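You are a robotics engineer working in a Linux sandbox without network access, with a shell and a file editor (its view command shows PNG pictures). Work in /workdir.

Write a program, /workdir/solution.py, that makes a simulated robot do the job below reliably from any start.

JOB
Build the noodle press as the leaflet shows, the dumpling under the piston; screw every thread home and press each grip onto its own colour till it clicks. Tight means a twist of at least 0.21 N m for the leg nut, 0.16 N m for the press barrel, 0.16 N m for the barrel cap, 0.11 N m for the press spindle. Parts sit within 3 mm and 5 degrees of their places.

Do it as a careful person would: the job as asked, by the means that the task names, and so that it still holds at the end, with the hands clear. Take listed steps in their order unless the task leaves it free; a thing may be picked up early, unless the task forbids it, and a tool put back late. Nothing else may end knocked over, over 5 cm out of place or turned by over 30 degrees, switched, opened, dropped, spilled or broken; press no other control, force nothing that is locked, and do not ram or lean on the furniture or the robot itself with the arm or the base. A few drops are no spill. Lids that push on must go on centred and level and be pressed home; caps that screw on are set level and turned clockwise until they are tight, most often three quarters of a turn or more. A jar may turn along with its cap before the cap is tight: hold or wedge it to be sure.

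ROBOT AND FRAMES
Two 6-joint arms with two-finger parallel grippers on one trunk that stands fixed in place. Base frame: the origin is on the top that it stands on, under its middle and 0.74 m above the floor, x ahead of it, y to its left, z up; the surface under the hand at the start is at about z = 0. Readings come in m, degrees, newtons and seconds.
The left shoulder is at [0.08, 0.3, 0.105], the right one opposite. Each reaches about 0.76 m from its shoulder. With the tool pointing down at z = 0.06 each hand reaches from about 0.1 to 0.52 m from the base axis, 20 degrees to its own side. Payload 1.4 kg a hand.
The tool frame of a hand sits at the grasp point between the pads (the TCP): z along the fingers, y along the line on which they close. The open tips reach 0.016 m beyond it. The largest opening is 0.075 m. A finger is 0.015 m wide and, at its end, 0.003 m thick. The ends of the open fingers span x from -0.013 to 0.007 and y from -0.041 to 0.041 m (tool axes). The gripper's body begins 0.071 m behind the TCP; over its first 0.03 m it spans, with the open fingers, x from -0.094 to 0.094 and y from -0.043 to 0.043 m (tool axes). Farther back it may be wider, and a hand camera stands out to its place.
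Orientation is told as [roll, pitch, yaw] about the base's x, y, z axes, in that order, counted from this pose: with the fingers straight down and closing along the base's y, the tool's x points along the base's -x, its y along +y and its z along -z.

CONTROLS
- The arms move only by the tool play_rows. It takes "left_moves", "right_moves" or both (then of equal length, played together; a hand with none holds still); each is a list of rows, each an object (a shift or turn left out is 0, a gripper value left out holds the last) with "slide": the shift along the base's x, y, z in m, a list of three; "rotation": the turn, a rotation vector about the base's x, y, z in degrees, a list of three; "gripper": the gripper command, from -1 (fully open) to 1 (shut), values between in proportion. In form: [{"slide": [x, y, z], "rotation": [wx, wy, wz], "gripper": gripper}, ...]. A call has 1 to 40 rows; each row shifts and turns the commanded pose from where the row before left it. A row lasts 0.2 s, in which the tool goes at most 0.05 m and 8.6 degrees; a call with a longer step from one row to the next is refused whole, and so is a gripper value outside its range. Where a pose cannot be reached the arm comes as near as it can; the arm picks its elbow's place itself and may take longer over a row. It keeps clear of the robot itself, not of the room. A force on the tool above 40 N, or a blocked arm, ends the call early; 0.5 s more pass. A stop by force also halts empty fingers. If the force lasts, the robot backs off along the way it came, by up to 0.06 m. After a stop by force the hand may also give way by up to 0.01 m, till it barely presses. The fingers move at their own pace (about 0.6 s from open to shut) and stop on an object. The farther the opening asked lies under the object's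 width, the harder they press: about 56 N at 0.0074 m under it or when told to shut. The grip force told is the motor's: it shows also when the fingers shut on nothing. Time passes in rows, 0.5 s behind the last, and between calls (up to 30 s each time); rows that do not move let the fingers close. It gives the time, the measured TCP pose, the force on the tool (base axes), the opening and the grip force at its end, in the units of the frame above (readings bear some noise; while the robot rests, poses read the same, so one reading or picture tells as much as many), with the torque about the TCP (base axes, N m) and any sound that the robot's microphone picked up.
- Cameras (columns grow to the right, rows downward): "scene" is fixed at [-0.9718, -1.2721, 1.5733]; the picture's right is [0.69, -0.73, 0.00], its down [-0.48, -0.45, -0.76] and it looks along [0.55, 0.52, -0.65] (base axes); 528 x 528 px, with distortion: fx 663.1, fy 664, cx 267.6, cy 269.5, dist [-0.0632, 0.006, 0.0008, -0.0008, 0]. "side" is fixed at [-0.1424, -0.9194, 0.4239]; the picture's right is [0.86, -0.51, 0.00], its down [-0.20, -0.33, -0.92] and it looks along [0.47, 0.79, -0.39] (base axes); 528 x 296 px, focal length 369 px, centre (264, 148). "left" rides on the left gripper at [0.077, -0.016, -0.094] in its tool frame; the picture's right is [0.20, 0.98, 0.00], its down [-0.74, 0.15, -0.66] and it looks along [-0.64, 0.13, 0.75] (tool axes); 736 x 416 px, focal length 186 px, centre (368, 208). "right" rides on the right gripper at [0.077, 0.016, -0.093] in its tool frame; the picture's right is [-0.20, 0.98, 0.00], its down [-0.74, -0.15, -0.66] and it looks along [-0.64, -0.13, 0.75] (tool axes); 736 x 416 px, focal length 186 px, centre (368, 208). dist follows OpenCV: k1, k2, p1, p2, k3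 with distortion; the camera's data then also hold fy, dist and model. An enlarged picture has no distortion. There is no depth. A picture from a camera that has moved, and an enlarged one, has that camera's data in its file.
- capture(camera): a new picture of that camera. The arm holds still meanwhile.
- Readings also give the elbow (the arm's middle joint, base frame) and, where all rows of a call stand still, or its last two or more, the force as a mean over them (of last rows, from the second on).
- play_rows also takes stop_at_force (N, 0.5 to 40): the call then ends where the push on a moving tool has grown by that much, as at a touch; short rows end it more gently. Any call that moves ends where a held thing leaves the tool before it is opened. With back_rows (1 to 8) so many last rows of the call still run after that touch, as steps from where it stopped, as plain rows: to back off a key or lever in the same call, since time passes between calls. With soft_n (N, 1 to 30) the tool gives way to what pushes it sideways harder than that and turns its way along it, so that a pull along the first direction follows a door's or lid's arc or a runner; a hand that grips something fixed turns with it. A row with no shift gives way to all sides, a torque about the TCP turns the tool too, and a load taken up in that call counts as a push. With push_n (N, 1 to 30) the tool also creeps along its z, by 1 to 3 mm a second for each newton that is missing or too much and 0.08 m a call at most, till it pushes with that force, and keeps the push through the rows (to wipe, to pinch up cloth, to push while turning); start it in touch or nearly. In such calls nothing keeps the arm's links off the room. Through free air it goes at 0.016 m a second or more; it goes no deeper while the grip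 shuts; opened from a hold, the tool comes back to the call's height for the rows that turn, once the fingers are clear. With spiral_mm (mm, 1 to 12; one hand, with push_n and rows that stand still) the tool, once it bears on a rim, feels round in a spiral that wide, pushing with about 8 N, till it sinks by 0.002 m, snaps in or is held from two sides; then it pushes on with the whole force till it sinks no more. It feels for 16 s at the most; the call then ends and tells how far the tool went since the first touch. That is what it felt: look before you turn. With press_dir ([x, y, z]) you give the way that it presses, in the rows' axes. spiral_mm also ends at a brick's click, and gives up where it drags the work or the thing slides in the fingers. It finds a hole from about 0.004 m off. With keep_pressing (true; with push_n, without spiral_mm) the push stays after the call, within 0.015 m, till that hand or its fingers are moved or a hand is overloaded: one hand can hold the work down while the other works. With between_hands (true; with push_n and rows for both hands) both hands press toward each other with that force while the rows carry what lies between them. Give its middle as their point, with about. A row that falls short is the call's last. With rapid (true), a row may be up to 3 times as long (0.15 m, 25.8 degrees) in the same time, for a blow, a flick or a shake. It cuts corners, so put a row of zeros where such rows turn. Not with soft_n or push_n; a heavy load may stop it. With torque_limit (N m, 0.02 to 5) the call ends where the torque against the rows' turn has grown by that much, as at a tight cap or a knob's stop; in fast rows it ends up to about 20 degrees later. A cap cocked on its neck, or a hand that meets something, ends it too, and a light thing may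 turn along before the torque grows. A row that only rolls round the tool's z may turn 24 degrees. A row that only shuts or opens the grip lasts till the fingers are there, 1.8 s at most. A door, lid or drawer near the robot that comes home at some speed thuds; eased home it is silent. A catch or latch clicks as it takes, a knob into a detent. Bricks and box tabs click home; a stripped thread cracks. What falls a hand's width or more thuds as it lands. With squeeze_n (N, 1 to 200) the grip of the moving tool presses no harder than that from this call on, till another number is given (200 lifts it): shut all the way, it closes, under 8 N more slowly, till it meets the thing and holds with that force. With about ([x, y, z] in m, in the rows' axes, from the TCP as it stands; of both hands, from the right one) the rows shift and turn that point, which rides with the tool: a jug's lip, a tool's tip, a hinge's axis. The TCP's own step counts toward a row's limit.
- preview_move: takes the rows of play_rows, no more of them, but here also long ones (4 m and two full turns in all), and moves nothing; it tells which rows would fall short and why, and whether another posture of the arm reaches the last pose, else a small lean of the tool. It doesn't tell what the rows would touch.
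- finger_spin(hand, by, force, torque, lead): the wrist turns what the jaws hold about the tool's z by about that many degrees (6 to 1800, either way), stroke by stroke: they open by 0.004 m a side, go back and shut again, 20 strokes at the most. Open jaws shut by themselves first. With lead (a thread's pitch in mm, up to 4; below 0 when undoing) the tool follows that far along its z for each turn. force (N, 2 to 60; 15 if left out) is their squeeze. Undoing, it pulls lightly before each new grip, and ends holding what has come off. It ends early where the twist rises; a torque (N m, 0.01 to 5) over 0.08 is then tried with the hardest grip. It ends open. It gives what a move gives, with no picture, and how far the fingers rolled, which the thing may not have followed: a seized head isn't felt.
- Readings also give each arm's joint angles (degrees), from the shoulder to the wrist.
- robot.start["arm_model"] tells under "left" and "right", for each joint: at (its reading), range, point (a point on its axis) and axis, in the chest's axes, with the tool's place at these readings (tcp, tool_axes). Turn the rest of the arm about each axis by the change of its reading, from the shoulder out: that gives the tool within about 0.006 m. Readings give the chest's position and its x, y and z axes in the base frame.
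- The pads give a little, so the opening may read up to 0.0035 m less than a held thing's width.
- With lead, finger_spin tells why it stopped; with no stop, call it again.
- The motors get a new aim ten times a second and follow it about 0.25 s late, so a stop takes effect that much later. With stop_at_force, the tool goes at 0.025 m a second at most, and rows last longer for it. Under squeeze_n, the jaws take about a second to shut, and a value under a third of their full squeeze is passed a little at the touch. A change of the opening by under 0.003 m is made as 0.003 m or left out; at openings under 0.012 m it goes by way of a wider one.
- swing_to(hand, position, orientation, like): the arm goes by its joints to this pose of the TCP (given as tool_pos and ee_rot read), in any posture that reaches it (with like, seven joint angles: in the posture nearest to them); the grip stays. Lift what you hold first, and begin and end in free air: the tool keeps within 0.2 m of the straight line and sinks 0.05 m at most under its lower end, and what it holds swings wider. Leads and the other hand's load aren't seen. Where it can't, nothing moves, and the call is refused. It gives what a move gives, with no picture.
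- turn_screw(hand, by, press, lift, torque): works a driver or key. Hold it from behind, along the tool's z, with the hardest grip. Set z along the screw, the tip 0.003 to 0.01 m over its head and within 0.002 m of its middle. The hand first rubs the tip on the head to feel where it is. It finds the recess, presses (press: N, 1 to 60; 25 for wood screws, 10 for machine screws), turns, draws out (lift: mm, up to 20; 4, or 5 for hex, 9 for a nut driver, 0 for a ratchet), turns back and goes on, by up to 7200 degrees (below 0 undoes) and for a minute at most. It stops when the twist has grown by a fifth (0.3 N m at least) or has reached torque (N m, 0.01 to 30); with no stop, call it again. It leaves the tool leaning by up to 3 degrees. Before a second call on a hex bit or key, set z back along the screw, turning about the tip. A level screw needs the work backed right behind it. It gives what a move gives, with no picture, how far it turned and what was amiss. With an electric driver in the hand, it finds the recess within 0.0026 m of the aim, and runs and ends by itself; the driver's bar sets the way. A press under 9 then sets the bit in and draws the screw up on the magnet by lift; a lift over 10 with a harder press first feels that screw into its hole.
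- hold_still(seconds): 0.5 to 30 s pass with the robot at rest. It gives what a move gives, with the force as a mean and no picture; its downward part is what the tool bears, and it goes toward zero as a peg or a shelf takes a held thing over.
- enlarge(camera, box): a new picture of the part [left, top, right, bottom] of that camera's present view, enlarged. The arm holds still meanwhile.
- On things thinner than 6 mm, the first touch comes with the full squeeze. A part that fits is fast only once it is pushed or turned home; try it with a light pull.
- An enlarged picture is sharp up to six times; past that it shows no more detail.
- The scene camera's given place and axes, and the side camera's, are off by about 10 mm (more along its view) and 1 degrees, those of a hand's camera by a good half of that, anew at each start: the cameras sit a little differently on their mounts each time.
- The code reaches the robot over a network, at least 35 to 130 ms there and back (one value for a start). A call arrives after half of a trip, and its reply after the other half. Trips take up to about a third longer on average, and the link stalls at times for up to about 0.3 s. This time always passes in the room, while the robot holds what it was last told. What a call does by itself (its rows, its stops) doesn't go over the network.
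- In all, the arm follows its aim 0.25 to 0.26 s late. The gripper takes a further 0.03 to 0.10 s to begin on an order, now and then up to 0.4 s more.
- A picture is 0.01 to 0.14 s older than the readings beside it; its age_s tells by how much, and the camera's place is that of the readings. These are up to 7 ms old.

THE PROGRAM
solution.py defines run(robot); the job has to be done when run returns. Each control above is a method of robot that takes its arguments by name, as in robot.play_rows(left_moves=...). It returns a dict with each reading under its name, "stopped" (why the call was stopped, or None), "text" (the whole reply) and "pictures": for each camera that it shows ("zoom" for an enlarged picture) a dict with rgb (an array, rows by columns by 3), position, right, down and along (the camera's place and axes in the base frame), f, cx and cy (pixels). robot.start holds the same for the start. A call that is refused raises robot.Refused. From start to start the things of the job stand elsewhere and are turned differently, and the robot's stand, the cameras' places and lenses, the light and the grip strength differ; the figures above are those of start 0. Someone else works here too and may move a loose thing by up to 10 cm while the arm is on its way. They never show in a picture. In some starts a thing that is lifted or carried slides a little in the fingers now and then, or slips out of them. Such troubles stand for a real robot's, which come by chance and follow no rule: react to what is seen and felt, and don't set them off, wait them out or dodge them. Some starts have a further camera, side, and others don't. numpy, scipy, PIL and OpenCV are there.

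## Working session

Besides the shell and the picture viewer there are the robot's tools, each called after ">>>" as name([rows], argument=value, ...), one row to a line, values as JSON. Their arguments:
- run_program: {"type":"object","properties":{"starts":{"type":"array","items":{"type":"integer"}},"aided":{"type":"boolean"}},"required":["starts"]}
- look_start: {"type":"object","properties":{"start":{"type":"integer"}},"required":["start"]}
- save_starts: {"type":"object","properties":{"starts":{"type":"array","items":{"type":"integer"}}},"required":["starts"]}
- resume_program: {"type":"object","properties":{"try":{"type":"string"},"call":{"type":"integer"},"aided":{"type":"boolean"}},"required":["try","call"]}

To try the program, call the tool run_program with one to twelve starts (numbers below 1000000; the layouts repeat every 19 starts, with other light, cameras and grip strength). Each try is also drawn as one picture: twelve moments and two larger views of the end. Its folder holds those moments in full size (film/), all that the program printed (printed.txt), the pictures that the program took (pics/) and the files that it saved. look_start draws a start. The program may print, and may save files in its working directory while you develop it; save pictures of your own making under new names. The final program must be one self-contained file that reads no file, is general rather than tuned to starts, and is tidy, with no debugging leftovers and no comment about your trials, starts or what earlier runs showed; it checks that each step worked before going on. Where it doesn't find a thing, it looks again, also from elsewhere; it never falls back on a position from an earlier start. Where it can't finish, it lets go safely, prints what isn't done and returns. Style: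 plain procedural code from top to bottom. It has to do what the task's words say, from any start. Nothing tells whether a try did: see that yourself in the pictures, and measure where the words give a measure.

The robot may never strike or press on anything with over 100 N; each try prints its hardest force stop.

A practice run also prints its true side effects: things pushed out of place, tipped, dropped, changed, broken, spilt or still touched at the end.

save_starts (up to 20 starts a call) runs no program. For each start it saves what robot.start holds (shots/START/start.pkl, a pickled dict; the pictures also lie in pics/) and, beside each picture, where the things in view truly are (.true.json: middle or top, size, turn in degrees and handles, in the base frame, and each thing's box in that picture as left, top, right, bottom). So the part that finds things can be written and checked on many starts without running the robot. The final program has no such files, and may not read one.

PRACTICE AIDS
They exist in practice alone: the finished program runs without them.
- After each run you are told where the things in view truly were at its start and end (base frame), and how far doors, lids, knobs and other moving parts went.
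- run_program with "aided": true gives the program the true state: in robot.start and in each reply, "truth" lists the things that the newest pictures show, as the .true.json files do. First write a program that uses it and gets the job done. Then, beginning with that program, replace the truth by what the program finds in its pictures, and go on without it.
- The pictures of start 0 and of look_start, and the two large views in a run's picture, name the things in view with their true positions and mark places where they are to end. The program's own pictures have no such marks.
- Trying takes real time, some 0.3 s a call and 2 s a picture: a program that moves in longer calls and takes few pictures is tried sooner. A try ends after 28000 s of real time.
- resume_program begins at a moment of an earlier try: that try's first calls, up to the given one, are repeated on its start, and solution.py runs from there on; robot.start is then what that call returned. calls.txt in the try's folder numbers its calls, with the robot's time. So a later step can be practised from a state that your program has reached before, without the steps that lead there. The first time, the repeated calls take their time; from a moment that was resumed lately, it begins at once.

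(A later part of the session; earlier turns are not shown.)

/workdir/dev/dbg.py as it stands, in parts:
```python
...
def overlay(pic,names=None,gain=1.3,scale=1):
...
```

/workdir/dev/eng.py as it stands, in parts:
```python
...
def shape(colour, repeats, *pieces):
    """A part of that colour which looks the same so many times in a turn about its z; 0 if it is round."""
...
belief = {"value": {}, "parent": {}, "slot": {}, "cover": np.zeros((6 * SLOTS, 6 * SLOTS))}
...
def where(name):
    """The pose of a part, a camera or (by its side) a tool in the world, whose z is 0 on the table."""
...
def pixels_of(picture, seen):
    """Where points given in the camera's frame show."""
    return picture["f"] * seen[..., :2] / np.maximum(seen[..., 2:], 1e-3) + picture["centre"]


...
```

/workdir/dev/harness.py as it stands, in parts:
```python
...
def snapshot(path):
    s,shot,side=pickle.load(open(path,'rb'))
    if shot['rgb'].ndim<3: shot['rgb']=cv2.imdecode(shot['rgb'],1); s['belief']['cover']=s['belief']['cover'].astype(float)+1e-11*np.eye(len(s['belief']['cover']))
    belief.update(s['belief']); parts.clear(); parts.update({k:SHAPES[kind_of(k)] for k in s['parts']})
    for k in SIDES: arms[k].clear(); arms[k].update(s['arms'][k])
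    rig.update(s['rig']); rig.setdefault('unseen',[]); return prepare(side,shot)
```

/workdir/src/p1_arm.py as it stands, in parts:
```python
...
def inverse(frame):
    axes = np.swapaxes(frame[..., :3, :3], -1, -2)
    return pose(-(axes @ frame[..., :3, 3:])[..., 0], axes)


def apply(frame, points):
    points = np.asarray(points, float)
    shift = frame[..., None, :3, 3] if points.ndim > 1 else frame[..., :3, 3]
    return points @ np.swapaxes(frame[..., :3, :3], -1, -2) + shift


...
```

```bash
cd /workdir && grep -n "def overlay" -A14 dev/dbg.py; head -12 runs/110_start213/trace.txt | cut -c1-200;  head -8 runs/110_start203/trace.txt | cut -c1-200; cat > /tmp/lh2.py <<'E'
from harness import *
T=[]
for run,a,b in (('213',118,121),('203',104,107),('146',119,122)):
    d='/workdir/runs/110_start%s/'%run
    p=snapshot(d+'s%04d.pkl'%a); v=belief['value']['leg 1']; row=[overlay(p)]
    p=snapshot(d+'s%04d.pkl'%b); w=belief['value']['leg 1']; belief['value']['leg 1']=v; row.append(overlay(p)); belief['value']['leg 1']=w; row.append(overlay(p)); row.append(p['rgb'])
    c=pixels_of(p,apply(inverse(where(p['side']+' camera'))@where('leg 1'),[0,0,.03])).astype(int); print(c,row[0].shape,row[-1].shape)
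    s=row[0].shape[1]//736
    row[-1]=cv2.resize((255*(row[-1]/255.)**.6).astype(np.uint8),None,fx=s,fy=s)
    T.append(np.hstack([cv2.resize(r[:,s*(c[0]-130):s*(c[0]+130)],(390,624)) for r in row]))
cv2.imwrite('/workdir/pics/a.png',np.vstack(T[:2])[:,:,::-1])
E
PYTHONPATH=dev:$PYTHONPATH python /tmp/lh2.py
```

```text
19:def overlay(pic,names=None,gain=1.3,scale=1):
20-    im=cv2.convertScaleAbs(pic['rgb'],alpha=gain); im=cv2.resize(im,None,fx=scale,fy=scale,interpolation=cv2.INTER_CUBIC)
21-    C=inverse(where(pic['side']+' camera'))
22-    for n in names or parts:
23-        if not parts[n]['edges']: continue
24-        s,_=visible_edges(n,pic)
25-        if not len(s): continue
26-        u=(pixels_of(pic,apply(C@where(n),s[:,:3]))+.5)*scale-.5
27-        for p in u: cv2.circle(im,(int(p[0]*16),int(p[1]*16)),10,(0,255,255),-1,cv2.LINE_AA,4)
28-    return im
29-def sheet(ims,cols,path='/workdir/pics/a.png',size=None):
30-    if size: ims=[cv2.resize(i,size,interpolation=cv2.INTER_AREA) for i in ims]
31-    h=max(i.shape[0] for i in ims); w=max(i.shape[1] for i in ims); rows=-(-len(ims)//cols)
32-    W=np.zeros((rows*h,cols*w,3),np.uint8)
33-    for k,i in enumerate(ims): W[k//cols*h:k//cols*h+i.shape[0],k%cols*w:k%cols*w+i.shape[1]]=i
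  gauge [ 1.89  9.29 -0.37] OFF leg 3 [-1. -4. -0.]; OFF spindle [-2. -4.  1.]; median 2.3 missing: []
== [102] stock  sim 128 real 128 (waiting 105)
[102 t128] take leg 1 right cost 0.79 placing 0.53 tilt 15 [ 0.429 -0.302  0.006]
   [121 t153] fit [ 0.8 -0.9 31.4 -0.2  0.1] [ 2.1 -0.7 28.8 -0.   3.3] F[4 2 0] T-0.01 g13.6 [([0.424, -0.13], -84.0, 1, 0.044)]
   [127 t162] fit [ 3.3  1.2 20.2  0.6 -0.8] [ 4.8  0.5 18.8  0.7 -0.9] F[-4 -2 -1] T0.03 g13.6 [([0.421, -0.129], -82.0, 3, 0.035)]
   [129 t163] fit [ 6.1  1.4 31.2  0.6 -0.9] [ 5.8  1.3 31.1  0.5 -0.8] F[ 0  0 -3] T0.01 g13.6 [([0.422, -0.128], -82.0, 3, 0.047)]
   [136 t173] fit [ 2.4  1.2 19.2  0.5 -0.8] [ 3.4  0.9 19.6  0.5 -0.8] F[-3 -2 -1] T0.02 g13.6 [([0.42, -0.129], -81.0, 3, 0.036)]
   [138 t175] fit [ 4.4  1.7 30.8  0.6 -0.9] [ 4.2  1.9 30.   0.5 -0.8] F[-1  0 -4] T-0.03 g13.6 [([0.42, -0.128], -81.0, 3, 0.046)]
   [145 t184] fit [ 3.1  0.5 18.4  0.5 -0.8] [ 3.8  0.3 18.9  0.6 -0.8] F[-2 -2  0] T0.03 g13.6 [([0.42, -0.129], -81.0, 3, 0.035)]
   [147 t186] fit [ 5.7  0.9 30.3  0.8 -1.2] [ 5.6  0.9 29.7  0.7 -1.1] F[-1  0 -3] T-0.01 g13.6 [([0.421, -0.129], -81.0, 4, 0.046)]
   [156 t197] fit [ 0.4 -0.3 19.4 -0.4 -0.6] [ 0.7 -0.1 19.5 -0.4 -0.6] F[-3 -2 -2] T-0.03 g13.6 [([0.416, -0.129], -80.0, 3, 0.036)]
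   [158 t199] fit [-0.6 -0.6 28.9 -0.5 -0.4] [-0.7 -0.6 28.4 -0.5 -0.4] F[-1  0 -2] T0.00 g13.6 [([0.415, -0.13], -80.0, 3, 0.045)]
  gauge [-9.92 -6.22  0.15] median 1.3 missing: []
== [89] stock  sim 114 real 117 (waiting 95)
[89 t114] take leg 1 left cost 1.76 placing 0.85 tilt 23 [0.481 0.04  0.006]
   [107 t138] SLID leg 1 0.91 [-3.2  0.2 -3.4 -0.1  5.5  2.8]
   [107 t138] fit [ 0.1  0.4 35.   0.3 -0.2] [-2.6  0.7 31.2  0.2  5.4] F[ 0 -1  1] T0.04 g13.4 [([0.48, 0.165], -118.0, 1, 0.047)]
   [113 t147] fit [ 3.   0.3 20.1  0.7 -0.9] [ 4.2  0.4 19.4  0.6 -0.4] F[-5  0 -2] T0.01 g13.4 [([0.48, 0.164], -121.0, 7, 0.035)]
   [115 t149] fit [ 5.1  0.5 29.9  0.7 -0.6] [ 4.9  0.6 29.3  0.7 -0.9] F[-1  0 -3] T0.04 g13.4 [([0.481, 0.164], -121.0, 7, 0.044)]
   [122 t158] fit [ 2.8 -0.2 19.6  0.4 -0.9] [ 3.5 -0.2 19.4  0.4 -0.8] F[-3  1 -1] T0.03 g13.4 [([0.479, 0.164], -122.0, 7, 0.035)]
[365 176] (416, 736, 3) (416, 736, 3)
[372 180] (416, 736, 3) (416, 736, 3)
[370 187] (416, 736, 3) (416, 736, 3)
```

```bash
cd /workdir; wc -l src/p*.py; cat src/p8_fitting.py
```

```text
   161 src/p1_arm.py
   240 src/p2_shapes.py
   185 src/p3_belief.py
   281 src/p4_sight.py
   302 src/p5_motion.py
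   523 src/p6_finding.py
   498 src/p7_handling.py
   145 src/p8_fitting.py
   196 src/p9_screwing.py
   369 src/pa_job.py
  2900 total


# ---------------------------------------------------------------- putting parts in

ENTRIES = {
    # heights over the seat in mm at which the part meets its mouth and at which the hand has taken it far enough,
    # the radius of the fit (below 0 if the part has the hole), and the tilt in degrees with which it is worked in
    "dish": (3.5, 0, 40, 0),
    "leg": (22, 0, 9.9, 15),
    "plate": (25.6, 0, -4.75, 0),
    "nut": (15.6, 7, -4, 12),
    "die": (7, 0, 27, 6),
    "barrel": (7, 5.6, -31, 6),
    "dumpling": (75, 56, 21, 0),
    "piston": (39, 2, 24, 7),
    "cap": (10, 8, -28, 6),
    "spindle": (21, 18, 6, 0),
    "red grip": (17.7, 4, -3.8, 12),
    "green grip": (17.7, 4, -3.8, 12),
}


def move_part(side, name, frames, pace=0.5, touch=False):
    """Takes the held part through these poses."""
    return play(side, joints_for(side, tool_for(name, frames)), pace, touch=touch)


def tipped(name, mouth, azimuth, shift, height, share=1.0):
    """The part over its mouth, tipped toward the azimuth, its lowest point that far past the wall and that high."""
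    radius, tilt = ENTRIES[kind_of(name)][2:]
    toe = pose([abs(radius) * MM, 0, 0])
    return (mouth @ spin(2, azimuth) @ pose([np.sign(radius) * shift, 0, height]) @ toe @ spin(1, share * tilt * DEG)
            @ inverse(toe) @ spin(2, -azimuth))


def tip_in(side, name, mouth, azimuth, firmness):
    """Dips one edge of the part past the rim, slides it against the wall and stands the part up."""
    radius, tilt = ENTRIES[kind_of(name)][2:]
    aside, dip = min(3.5, 0.5 * abs(radius)) * MM, (min(2.2, abs(radius) * tilt * DEG) + firmness - 1) * MM
    for height in (7 * MM, 2.5 * MM):
        move_part(side, name, tipped(name, mouth, azimuth, -aside, height))
    settle(side, tool_for(name, tipped(name, mouth, azimuth, -aside, 2.5 * MM)), 1 * MM)
    move_part(side, name, tipped(name, mouth, azimuth, -aside, -dip))
    move_part(side, name, tipped(name, mouth, azimuth, firmness * 5 * MM, -dip), 0.08, touch=True)
    upright = [tipped(name, mouth, azimuth, firmness * 4.5 * MM, -dip - (1 - share) * 2 * MM, share) for share in (0.5, 0)]
    move_part(side, name, np.array([*upright, mouth @ raised(-5 * MM)]), 0.3 / firmness, touch=True)


def tipping_ways(side, name, mouth):
    """The azimuths toward which the part can be tipped, the easiest first; a grip must not push the spindle loose."""
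    azimuths = np.arange(45, 405, 90 if kind_of(name) == "leg" else 30) * DEG
    if "grip" in name:
        pushes = -(mouth @ spin(2, azimuths))[:, :3, 0]
        azimuths = azimuths[np.cross((mouth - where("spindle"))[:3, 3], pushes)[:, 2] < 0.012]
    frames = [[tipped(name, mouth, azimuth, shift * MM, -2 * MM) for azimuth in azimuths] for shift in (-4, 6)]
    tools = tool_for(name, np.array(frames))
    costs = path_cost(side, tools)
    room = clearance(side, joints_for(side, tools[0]), arms[side]["gap"])
    return [azimuths[index] for index in np.argsort(costs) if costs[index] < np.inf and room[index] > -0.5 * MM]


def work_down(side, name, frame):
    """Lowers a part that has entered, and rocks a leg or the plate where it jams on the way."""
    lower(side, name, frame)
    for _ in range(3 * (kind_of(name) in ("leg", "plate"))):
        jammed = 2 * MM < miss_of(name, frame)[2] < (ENTRIES[kind_of(name)][0] - 4) * MM
        if not jammed or height_over_table(where(side), CAMERA_BALLS) < 4 * MM:
            return
        angles = np.linspace(0, 4 * np.pi, 25)[1:]
        sway = np.c_[np.cos(angles), np.sin(angles), -angles / 8, np.sin(angles), np.cos(angles), np.sin(angles / 2)]
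        move_part(side, name, where(name) @ nudge(sway * spread(2, 2, 1.5, 1)), 0.25, touch=True)
        lower(side, name, frame)


def slack_of(name):
    """How far off its seat's axis a part may seem to be when it has gone in."""
    return {"dish": 3.5, "dumpling": 4, "piston": 2}.get(name, 1.4) * MM


def aim_at(side, name, mouth, attempt, felt):
    """Where to try the mouth this time; pictures err most along the line of sight, which the rim's felt height shows."""
    sight = mouth[:3, 3] - where(side + " camera")[:3, 3]
    sight /= length(sight)
    unsure = min(attempt, 4) / 4
    deeper = felt * sight[2] / max(sight[2] ** 2, 0.25) * chance.uniform(1 - unsure, 1)
    deeper += chance.normal() * unsure * 0.6 * MM / max(abs(sight[2]), 0.28)
    aside = chance.normal(size=6) * unsure * spread(0.5, 0, 0, min(1.5, 0.04 / parts[name]["girth"]))
    return pose(deeper * sight) @ mouth @ nudge(aside)


def push_in(side, name, mouth):
    """Centres the part over the mouth and lowers it straight; a level hand, as on a grip, gives way the most."""
    move_part(side, name, mouth @ raised(5 * MM))
    settle(side, tool_for(name, mouth @ raised(2 * MM)), 0.7 * MM)
    move_part(side, name, mouth @ raised((-8 if "grip" in name else -4.5) * MM), 0.05, touch=True)
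    if name == "spindle":
        move_part(side, name, mouth @ raised(-4 * MM) @ spin(2, -np.array([5, 10, 15, 20]) * DEG), 0.5, touch=True)


def enter(side, name, holder, seat):
    """Works the held part into the mouth over its seat, as far as the hand can take it; tells whether it went in."""
    height, enough, _, tilt = ENTRIES[kind_of(name)]
    shallow = height - enough < 3.2
    by_turns = shallow or "grip" in name
    felt = 0.0
    for attempt in range(8):
        mouth = aim_at(side, name, where(holder) @ seat @ raised(height * MM), attempt, felt)
        if strain(side, tool_for(name, mouth @ raised(-5 * MM))) == np.inf:
            break
        ways = tipping_ways(side, name, mouth) if tilt and not (by_turns and attempt % 2 == 0) else []
        if ways:
            firmness = 1 + 0.25 * (attempt % 3 + (attempt > 2)) * (kind_of(name) in ("leg", "nut"))
            tip_in(side, name, mouth, ways[attempt // (1 + by_turns) % min(len(ways), 4)], firmness)
        else:
            push_in(side, name, mouth)
        doubt("base", spread(0.4, 0, 0, 0.2))
        for needed in (2.5 * MM, 0.8 * MM):
            if miss_of(name, mouth)[2] < -needed and not shallow or "grip" in name:
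                work_down(side, name, where(holder) @ seat @ raised(enough * MM))
                miss = miss_of(name, mouth)
                if miss[2] < -6.5 * MM and length(miss[:2]) < (4.5 if kind_of(name) == "nut" else 8) * MM:
                    return True
            look_at_fit(side, name, holder, seat)
            mouth = where(holder) @ seat @ raised(height * MM)
            miss = miss_of(name, mouth)
            centred = length(miss[:2]) < slack_of(name) * (1 + attempt / 6)
            if centred and name != "spindle" and miss[2] < (0 if shallow else -min(6, 0.45 * (height - enough))) * MM:
                return True
            if shallow or not centred or miss[2] > -0.8 * MM:
                break
        if shallow and length(miss[:2]) < 4 * MM and holds_fast(side):
            return True
        felt = np.clip(miss[2] + 0.4 * MM, -2 * MM, 2 * MM)
        slide_to(side, raised(8 * MM - miss_of(name, mouth)[2]) @ where(side), 0.2)
        look_at_fit(side, name, holder, seat)
    slide_to(side, raised(0.025) @ where(side), 0.2)
    return False


def look_at_fit(side, name, holder, seat):
    around = np.vstack([corners_of(name), apply(where(holder) @ seat, parts[name]["corners"])])
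    matches = inspect(side, holder, name, around=around)
    if rig["base astray"] and matches[0] < SEEN:
        raise Trouble("the base is no longer where it was")
    check_held(side, name, matches[1])
```

View /workdir/pics/a.png

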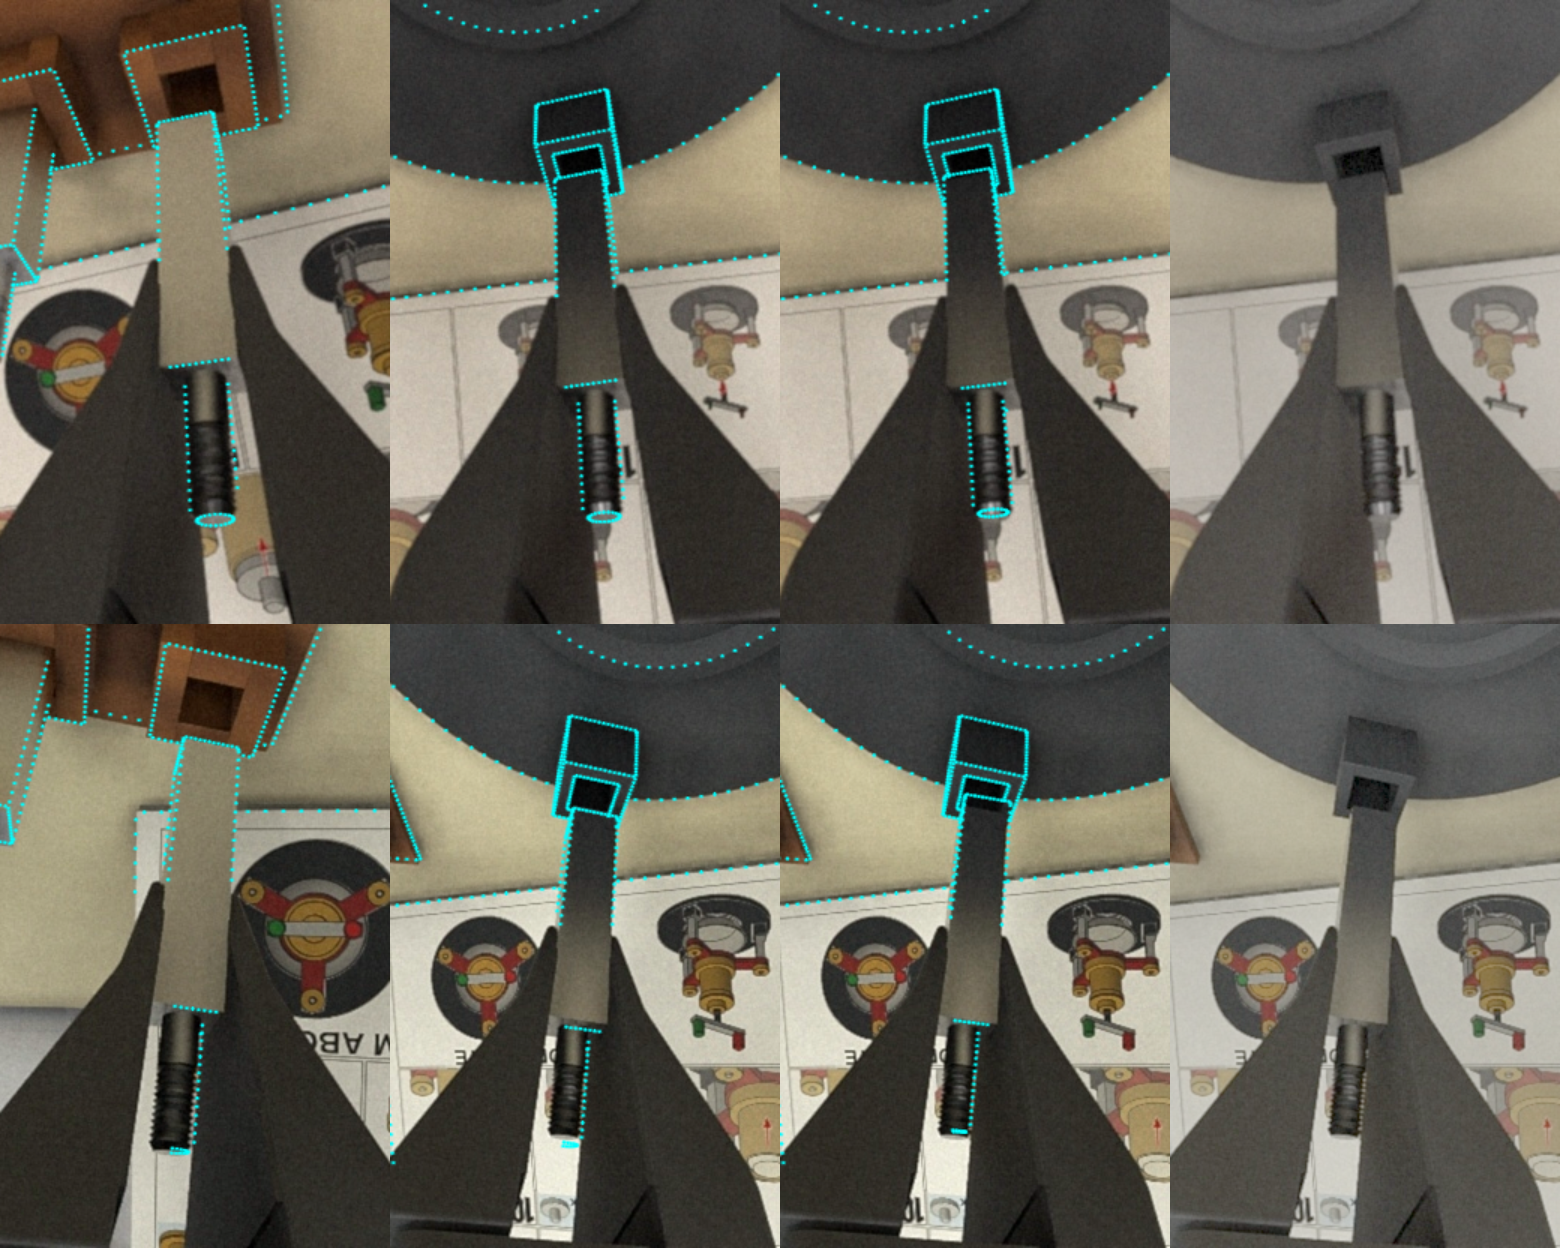

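```bash
cd /workdir; cat src/p4_sight.py; cat /tmp/lh2.py; cat dev/exp_tip.py
```

```text
# ---------------------------------------------------------------- fitting parts to pictures

EDGE_WAYS = 8


def hues(rgb):
    """For each pixel: how much redder than green, greener than blue and how bright it is."""
    red, green, blue = np.moveaxis(np.log(cv2.GaussianBlur(rgb, (0, 0), 0.8).astype(np.float32) + 6), -1, 0)
    return np.dstack([red - green, green - blue, (red + green + blue) / 3])


def colour_masks(rgb, table):
    warm, yellow, bright = np.moveaxis(hues(rgb) - table, -1, 0)
    red, green = (warm > 0.35) & (yellow < 0.08), warm < -0.3
    brown = (warm > 0.3) & (yellow < 1.3 * warm) & ~red
    brass = (yellow > 0.4) & ~brown & ~green
    strong = red | green | brown | brass
    dark = (bright < -0.7) & (yellow < 0) & ~strong
    return {"red": red, "green": green, "brown": brown, "brass": brass, "dark": dark, "warm": red | brown | brass,
            "pale": ((yellow < -0.08) | dark | (bright > 0.3)) & ~strong, "shiny": red | brown | brass | (bright < -1.2),
            "white": yellow < 0.035}


def edge_maps(edges, angle):
    """For each direction, the distance from every pixel to an edge that runs so."""
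    running_so = [edges & (np.cos(2 * (angle - way)) > 0.7) for way in np.arange(EDGE_WAYS) * np.pi / EDGE_WAYS]
    return np.minimum([cv2.distanceTransform((~one).astype(np.uint8), cv2.DIST_L2, 3) for one in running_so], 99)


def prepare(side, shot):
    """A picture with its colours and edges."""
    image = cv2.GaussianBlur(np.log(shot["rgb"].astype(np.float32) + 25), (0, 0), 0.8)
    dx, dy = (cv2.Sobel(image, cv2.CV_32F, *order, scale=1 / 8) for order in ((1, 0), (0, 1)))
    xx, xy, yy = ((a * b).mean(axis=2) for a, b in ((dx, dx), (dx, dy), (dy, dy)))
    strength, angle = np.sqrt(xx + yy), 0.5 * np.arctan2(2 * xy, xx - yy)
    faint = max(0.012, 2.5 * np.median(strength))
    gradient = [(1000 * strength * f(angle)).astype(np.int16) for f in (np.cos, np.sin)]
    edges = cv2.Canny(*gradient, 1000 * faint, 1500 * faint, L2gradient=True) > 0
    return {"side": side, "rgb": shot["rgb"], "image": image, "faint": faint, "edges": edges, "angle": angle,
            "distances": edge_maps(edges, angle), "masks": colour_masks(shot["rgb"], arms[side]["table"]),
            "f": shot["f"], "centre": np.array([shot["cx"], shot["cy"]]) - 0.5, "size": np.array(image.shape[1::-1])}


def pixels_of(picture, seen):
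    """Where points given in the camera's frame show."""
    return picture["f"] * seen[..., :2] / np.maximum(seen[..., 2:], 1e-3) + picture["centre"]


def inside(picture, pixels, border=3):
    return ((pixels > border) & (pixels < picture["size"] - 1 - border)).all(axis=-1)


def hidden_by_robot(eye, points):
    hidden = np.zeros(len(points), bool)
    for arm in SIDES:
        balls = arm_balls(arm, arms[arm]["joints"], arms[arm]["gap"])[2 * len(FINGER_BALLS):]
        hidden |= behind_balls(balls[length(balls[:, :3] - eye) > balls[:, 3] + 0.03], eye, points)
        for mirror in (1, -1):
            into = pose([0, -arms[arm]["gap"] / 2, 0]) @ np.diag([1, mirror, 1, 1]) @ inverse(where(arm))
            start = apply(into, eye)
            hidden |= behind_solid(FINGER, start, apply(into, points) - start, 0.995, 1.0 * MM)
    return hidden


def hidden_by_parts(eye, points, skip=()):
    hidden = np.zeros(len(points), bool)
    for name, model in parts.items():
        frame = where(name)
        ball = np.r_[apply(frame, model["middle"]), model["radius"]]
        behind = behind_balls(ball[None], eye, eye + 9 * (points - eye)) & ~hidden
        if name not in skip and behind.any():
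            hidden[behind] = behind_part(model, apply(inverse(frame), eye), apply(inverse(frame), points[behind]))
    return hidden


def soft_edges(samples, pixels):
    """Of the dumpling's edges only its outline and its flat ends show."""
    sides = ConvexHull(pixels).equations
    outermost = (pixels @ sides[:, :2].T + sides[:, 2]).max(axis=1) > -0.005 * np.ptp(pixels, axis=0).max()
    return outermost | (np.abs(samples[:, 2] - 18 * MM) > 17.9 * MM)


def squashed(name, samples):
    """The dumpling's edge samples as the fingers flatten it, if they hold it."""
    if belief["parent"][name] not in SIDES:
        return samples
    closing = belief["value"][name][1, :3]
    lost = 1 - min((arms[belief["parent"][name]]["gap"] + MM) / 0.042, 1)
    return samples - lost * np.outer((samples[:, :3] - parts[name]["middle"]) @ closing, np.r_[closing, 0, 0, 0])


def visible_edges(name, picture):
    frame, camera = where(name), where(picture["side"] + " camera")
    samples, numbers = outline(parts[name], apply(inverse(frame), camera[:3, 3]))
    points = apply(frame, samples[:, :3])
    pixels = pixels_of(picture, apply(inverse(camera), points))
    shown = inside(picture, pixels)
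    if name == "dumpling" and shown.any():
        shown &= soft_edges(samples, pixels)
        samples = squashed(name, samples)
    if shown.any():
        shown[shown] = ~(hidden_by_robot(camera[:3, 3], apply(frame, samples[shown, :3]))
                         | hidden_by_parts(camera[:3, 3], points[shown]))
    return samples[shown], np.unique(numbers[shown], return_inverse=True)[1]


def project_edges(picture, frame, samples):
    """The samples' pixels, normals, spacing, pixels a metre, and how they move along the normals with the pose."""
    seen, steps = apply(frame, samples[:, :3]), samples[:, 3:] @ frame[:3, :3].T
    slants, scale = seen[:, :2] / seen[:, 2:], picture["f"] / seen[:, 2]
    steps = (steps[:, :2] - slants * steps[:, 2:]) * scale[:, None]
    spacing = length(steps) + 1e-9
    normals = np.c_[-steps[:, 1], steps[:, 0]] / spacing[:, None]
    pushes = (np.c_[normals, -(normals * slants).sum(axis=1)] * scale[:, None]) @ frame[:3, :3]
    return pixels_of(picture, seen), normals, spacing, scale, np.c_[pushes, np.cross(samples[:, :3], pushes)]


def spots_of(picture, pixels):
    spots = np.clip(np.round(pixels).astype(int), 0, picture["size"] - 1)
    return spots[..., 1], spots[..., 0]


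def colour_distances(picture, name):
    """How far each pixel lies off the part's colour; pale steel mirrors the room, so any colour may be its own."""
    colour = shape_of(name)["colour"]
    if colour == "pale" and name != "dumpling":
        return np.zeros(picture["size"][::-1], np.float32)
    mask = picture["masks"][{"green": "green", "dark": "pale", "brass": "shiny", "pale": "white"}.get(colour, "warm")]
    return np.clip(cv2.distanceTransform((~mask).astype(np.uint8), cv2.DIST_L2, 3) - 2, 0, 99)


def edge_distances(picture, pixels, normals, off_colour):
    ways = np.round(np.arctan2(normals[:, 1], normals[:, 0]) * EDGE_WAYS / np.pi).astype(int) % EDGE_WAYS
    spots = spots_of(picture, pixels)
    return np.where(inside(picture, pixels, 0), picture["distances"][(ways, *spots)] + off_colour[spots], 99)


def nearest_edges(picture, pixels, normals, width):
    """The offset along each normal to the likeliest edge, and that edge's strength."""
    offsets = np.arange(-int(2.5 * width) - 3, int(2.5 * width) + 4)
    profiles = 0
    for aside in (-1.2, 0, 1.2):
        spots = (pixels + aside * normals[:, ::-1] * [1, -1])[:, None] + offsets[:, None] * normals[:, None]
        profiles = profiles + cv2.remap(picture["image"], spots.astype(np.float32), None, cv2.INTER_LINEAR,
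                                        borderMode=cv2.BORDER_REPLICATE) / 3
    slopes = np.sqrt((((profiles[:, 2:] - profiles[:, :-2]) / 2) ** 2).mean(axis=2))
    before, peak, after = slopes[:, :-2], slopes[:, 1:-1], slopes[:, 2:]
    real = (peak >= before) & (peak > after) & (peak > 0.7 * picture["faint"])
    scores = real * np.minimum(peak, 0.08) ** 0.7 * np.exp(-0.5 * (offsets[2:-2] / width) ** 2)
    best = np.arange(len(pixels)), scores.argmax(axis=1)
    shift = 0.5 * (before - after)[best] / np.minimum((before - 2 * peak + after)[best], -1e-9)
    return offsets[2:-2][best[1]] + np.clip(shift, -0.5, 0.5), (peak * real)[best]


def search_edges(picture, frame, samples, root, off_colour):
    """The pose, as a multiple of its spread, that lays most samples on edges."""
    samples = samples[::1 + len(samples) // 160]
    _, normals, spacing, scale, moves = project_edges(picture, frame, samples)
    weights = np.minimum(spacing, 6) / np.minimum(spacing, 6).sum()
    finest = max(1.0, 0.15 * MM * scale.mean())
    best, width = np.zeros(6), 1.5 * np.eye(6)
    for _ in range(12):
        reach = np.sqrt(weights @ length(moves @ root @ width) ** 2)
        if reach < finest:
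            break
        tries = best + np.vstack([np.zeros(6), chance.normal(size=(500, 6))]) @ width.T
        pixels = pixels_of(picture, apply(frame @ nudge(tries @ root.T), samples[:, :3]))
        near = max(finest, reach / 6)
        scores = 1 / (1 + (edge_distances(picture, pixels, normals, off_colour) / near) ** 2) @ weights
        scores -= 0.5 * (off_colour[spots_of(picture, pixels)] > near) @ weights + 0.004 * length(tries) ** 2
        elite = tries[np.argsort(-scores)[:20]]
        best = elite[0]
        width = np.linalg.cholesky(0.7 * np.cov(elite.T) + 0.08 * width @ width.T)
    return best


def fit(name, picture):
    """Fits a part's edges to the picture within its present doubt; None where too little of it shows."""
    camera = picture["side"] + " camera"
    samples, numbers = visible_edges(name, picture)
    if len(samples) < 20:
        return None
    frame, rows = inverse(where(camera)) @ where(name), relative_sensitivity(name, camera)
    if np.minimum(project_edges(picture, frame, samples)[2], 6).sum() < 50:
        return None
    blur, grain = np.array((0.4, 0.45) if name == "dumpling" else (0.05, 0.17)) * MM
    blur += 0.1 * length(frame[:3, 3]) / picture["f"]
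    floor = np.repeat([blur, blur / parts[name]["radius"]], 3)
    depth = np.r_[inverse(frame)[:3, 3] - parts[name]["middle"], 0, 0, 0] * 0.25 * MM / parts[name]["girth"]
    root = np.linalg.cholesky(rows @ belief["cover"] @ rows.T + np.diag(floor**2) + np.outer(depth, depth))
    off_colour = colour_distances(picture, name)
    found = np.r_[search_edges(picture, frame, samples, root, off_colour), np.zeros(numbers.max() + 1)]
    for width in (3.0, 2.2, 1.7, 1.3, 1.3):
        pixels, normals, spacing, scale, moves = project_edges(picture, frame @ nudge(root @ found[:6]), samples)
        near = max(1.0, grain * scale.mean())
        offsets, strengths = nearest_edges(picture, pixels, normals, width * near)
        strengths *= off_colour[spots_of(picture, pixels + offsets[:, None] * normals)] < near
        biases = np.eye(numbers.max() + 1)[numbers] * (0.15 * MM * scale + 0.1)[:, None]
        misses = offsets - biases @ found[6:]
        shown = np.minimum(spacing, 6) * inside(picture, pixels)
        weights = shown / 6 * np.minimum(strengths / 0.05, 1) / (1 + (misses / (0.5 * width * near)) ** 2) ** 2
        design = np.c_[moves @ root, biases]
        weighted = design.T * weights / (0.6 * near) ** 2
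        cover = np.linalg.inv(weighted @ design + np.eye(len(found)))
        found = cover @ weighted @ (misses + design @ found)
    match = shown @ ((strengths > picture["faint"]) & (np.abs(offsets) < 1.2 * near)) / (shown.sum() + 1e-9)
    match **= 1.5 if name == "dumpling" else 1
    return {"match": match, "surprise": length(found[:6]), "extent": shown.sum(), "change": root @ found[:6],
            "update": (rows, root, found[:6], cover[:6, :6])}


def best_fit(name, picture, tries=3):
    return max(filter(None, (fit(name, picture) for _ in range(tries))), key=lambda result: result["match"], default=None)


def fit_loosely(name, picture, deviations, turns=(np.eye(4),) * 3):
    """A fit that allows for the part, or the whole press, having shifted; "start" tells the belief that it needs."""
    value, cover, results = belief["value"][name], belief["cover"], []
    for turned_so in turns:
        belief["value"][name], belief["cover"] = turned_so @ value, cover.copy()
        loosen(name, deviations)
        if name in rig["done"] and parts[name]["radius"] > 0.03:
            loosen("base", spread(2.5, 0, 0, 1))
        result = fit(name, picture)
        results += [result | {"start": (belief["value"][name], belief["cover"])}] if result else []
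    belief["value"][name], belief["cover"] = value, cover
    return max(results, key=lambda result: result["match"], default=None)


def shifts_of(name):
    """How a part may have moved unseen on what holds it, each with the match under which that is suspected."""
    holder, angles = belief["parent"][name], np.linspace(-36, 36, 6) * DEG
    shifts = [(0.6, spread(2, 2, 2, 2) if holder else spread(3, 0.3, 0.3, 1.5))]
    if holder in SIDES:
        slid = np.array([4 * MM, 0.5 * MM, 4 * MM, 1 * DEG, 6 * DEG, 1 * DEG])
        shifts.append((0.8, slid, pose(PAD) @ spin(1, angles) @ pose(-PAD)))
    if holder is None and name in rig["last seen"]:
        shifts.append((0.65, spread(4, 4, 6, 4)))
    if holder == "cap":
        shifts.append((0.5, spread(0.5, 0.5, 0.5, 6), spin(2, 1.3 * angles)))
    return shifts


def sunken(name, change):
    """Whether that change would put a part deeper into what it goes on than it can be."""
    seats = [height for part, holder, height in STEPS if part == name and holder == belief["parent"][name]]
    return any((belief["value"][name] @ nudge(change))[2, 3] < (height - 4) * MM for height in seats)


def track(name, picture):
    """Corrects the belief by one part in one picture and tells how well it matched; None if it doesn't show."""
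    unsure = deviations_of(name, picture["side"] + " camera")[:3].max() > 2 * MM
    result = best_fit(name, picture, 4 if unsure else 1)
    if result is None:
        return None
    for suspect, *shift in shifts_of(name):
        if (result["match"] < suspect or result["surprise"] > 4.5) and result["extent"] > 150:
            loose = fit_loosely(name, picture, *shift)
            needed = result["match"] + (0.12 if result["surprise"] < 4.5 else -0.03)
            if loose and loose["match"] > max(needed, 0.5) and loose["extent"] > 0.7 * result["extent"]:
                result, (belief["value"][name], belief["cover"]) = loose, loose["start"]
    if name == "base":
        rig["base astray"] = result["match"] < 0.2 and result["extent"] > 300
    if result["surprise"] > 5.5 and result["match"] > 0.7 and result["extent"] > 300 and not sunken(name, result["change"]):
        doubt(name, np.abs(result["change"]) / 2)
        result = best_fit(name, picture) or result
    if result["surprise"] > 5.5 or sunken(name, result["change"]):
        return min(result["match"], 0.29)
    if result["match"] > (0.4 if result["extent"] > 200 else 0.6):
        absorb(*result["update"])
    return result["match"]


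def track_all(picture, first=()):
    """Tracks the named parts, then the others from the largest in the picture down."""
    eye = where(picture["side"] + " camera")[:3, 3]
    others = [name for name in parts if parts[name]["edges"] and name not in first]
    others.sort(key=lambda name: (name in ("leaflet", "rack"), length(middle_of(name) - eye) / parts[name]["radius"]))
    return {name: track(name, picture) for name in [*first, *others]}
from harness import *
T=[]
for run,a,b in (('213',118,121),('203',104,107),('146',119,122)):
    d='/workdir/runs/110_start%s/'%run
    p=snapshot(d+'s%04d.pkl'%a); v=belief['value']['leg 1']; row=[overlay(p)]
    p=snapshot(d+'s%04d.pkl'%b); w=belief['value']['leg 1']; belief['value']['leg 1']=v; row.append(overlay(p)); belief['value']['leg 1']=w; row.append(overlay(p)); row.append(p['rgb'])
    c=pixels_of(p,apply(inverse(where(p['side']+' camera'))@where('leg 1'),[0,0,.03])).astype(int); print(c,row[0].shape,row[-1].shape)
    s=row[0].shape[1]//736
    row[-1]=cv2.resize((255*(row[-1]/255.)**.6).astype(np.uint8),None,fx=s,fy=s)
    T.append(np.hstack([cv2.resize(r[:,s*(c[0]-130):s*(c[0]+130)],(390,624)) for r in row]))
cv2.imwrite('/workdir/pics/a.png',np.vstack(T[:2])[:,:,::-1])
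import sys; sys.path.insert(0,'/workdir/dev')
from traced import *
import contextlib
def toe(name,mouth,az):
    r=abs(ENTRIES[kind_of(name)][2])*MM
    return ((apply(inverse(mouth@spin(2,az))@where(name)@spin(2,az-heading(inverse(mouth)@where(name))),[r,0,0])-[r,0,0])/MM).round(1)
def bench(name,holder,seats,dips,out):
    side,seat=eng.bring(name,holder,seats)
    height=ENTRIES[kind_of(name)][0]; radius,tilt=ENTRIES[kind_of(name)][2:]
    for k in range(18):
        mouth=where(holder)@seat@raised(height*MM)
        ways=tipping_ways(side,name,mouth)[:4]; az=ways[(k//3)%len(ways)]; dip=dips[k%3]*MM; aside=min(3.5,.5*abs(radius))*MM
        for h in (7*MM,2.5*MM): move_part(side,name,tipped(name,mouth,az,-aside,h))
        settle(side,tool_for(name,tipped(name,mouth,az,-aside,2.5*MM)),1*MM)
        move_part(side,name,tipped(name,mouth,az,-aside,-dip)); a=toe(name,mouth,az); fa=arms[side]['force'].round(); ta=near_truth(name)
        move_part(side,name,tipped(name,mouth,az,5*MM,-dip),.08,touch=True); b=toe(name,mouth,az); fb=arms[side]['force'].round(); tb=near_truth(name)
        up=[tipped(name,mouth,az,4.5*MM,-dip-(1-s)*2*MM,s) for s in (.5,0)]
        move_part(side,name,np.array([*up,mouth@raised(-max(5*MM,dip+2.5*MM))]),.3,touch=True)
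        m0=miss_of(name,mouth)[2]/MM
        eng.look_at_fit(side,name,holder,seat); mouth=where(holder)@seat@raised(height*MM); m=miss_of(name,mouth)[:3]/MM
        d=(mouth@spin(2,az))[:2,0]; r=(mouth[:3,3]-ROOT[side])[:2]; ang=(np.arctan2(d[1],d[0])-np.arctan2(r[1],r[0]))/DEG
        out.append('%s r%.2f dir%4.0f dip%.1f toe%s F%.0f z%s > %s F%.0f z%s end %s %s'%(name[:3],length(r),(ang+180)%360-180,dip/MM,a[[0,2]],fa[2],ta and round(ta[0][3]*1000),b[[0,2]],fb[2],tb and round(tb[0][3]*1000),m.round(1),'IN' if m[2]<-2.5 and length(m[:2])<2 else ''))
        slide_to(side,raised(8*MM-miss_of(name,mouth)[2])@where(side),.2); eng.look_at_fit(side,name,holder,seat)
    return side,seat
def run(robot):
    out=[]
    def work(robot):
        H['last']=robot.start; H['truth']=robot.start.get('truth',[]); H['show']=1
        wake(robot); eng.get_ready()
        seats=seats_of('leg 1',14); x=(where('base')@seats)[:,0,3]; seats=seats[x>x.max()-.001]
        side,seat=bench('leg 1','base',seats,(2.2,3.4,4.6),out)
        assert eng.enter(side,'leg 1','base',seat)
        let_go(side,'leg 1','base'); note_coaxial('leg 1','base',seat); draw_back(side); confirm(side,'leg 1'); rig['done']['leg 1']=belief['value']['leg 1']
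        bench('nut 1','leg 1',seats_of('nut 1',80.4),(.83,1.6,2.4),out)
    with open('trace.txt','w',buffering=1) as f, contextlib.redirect_stdout(f):
        guard(work)(robot)
    open('bench.txt','w').write('\n'.join(out))
    print(len(out))
```

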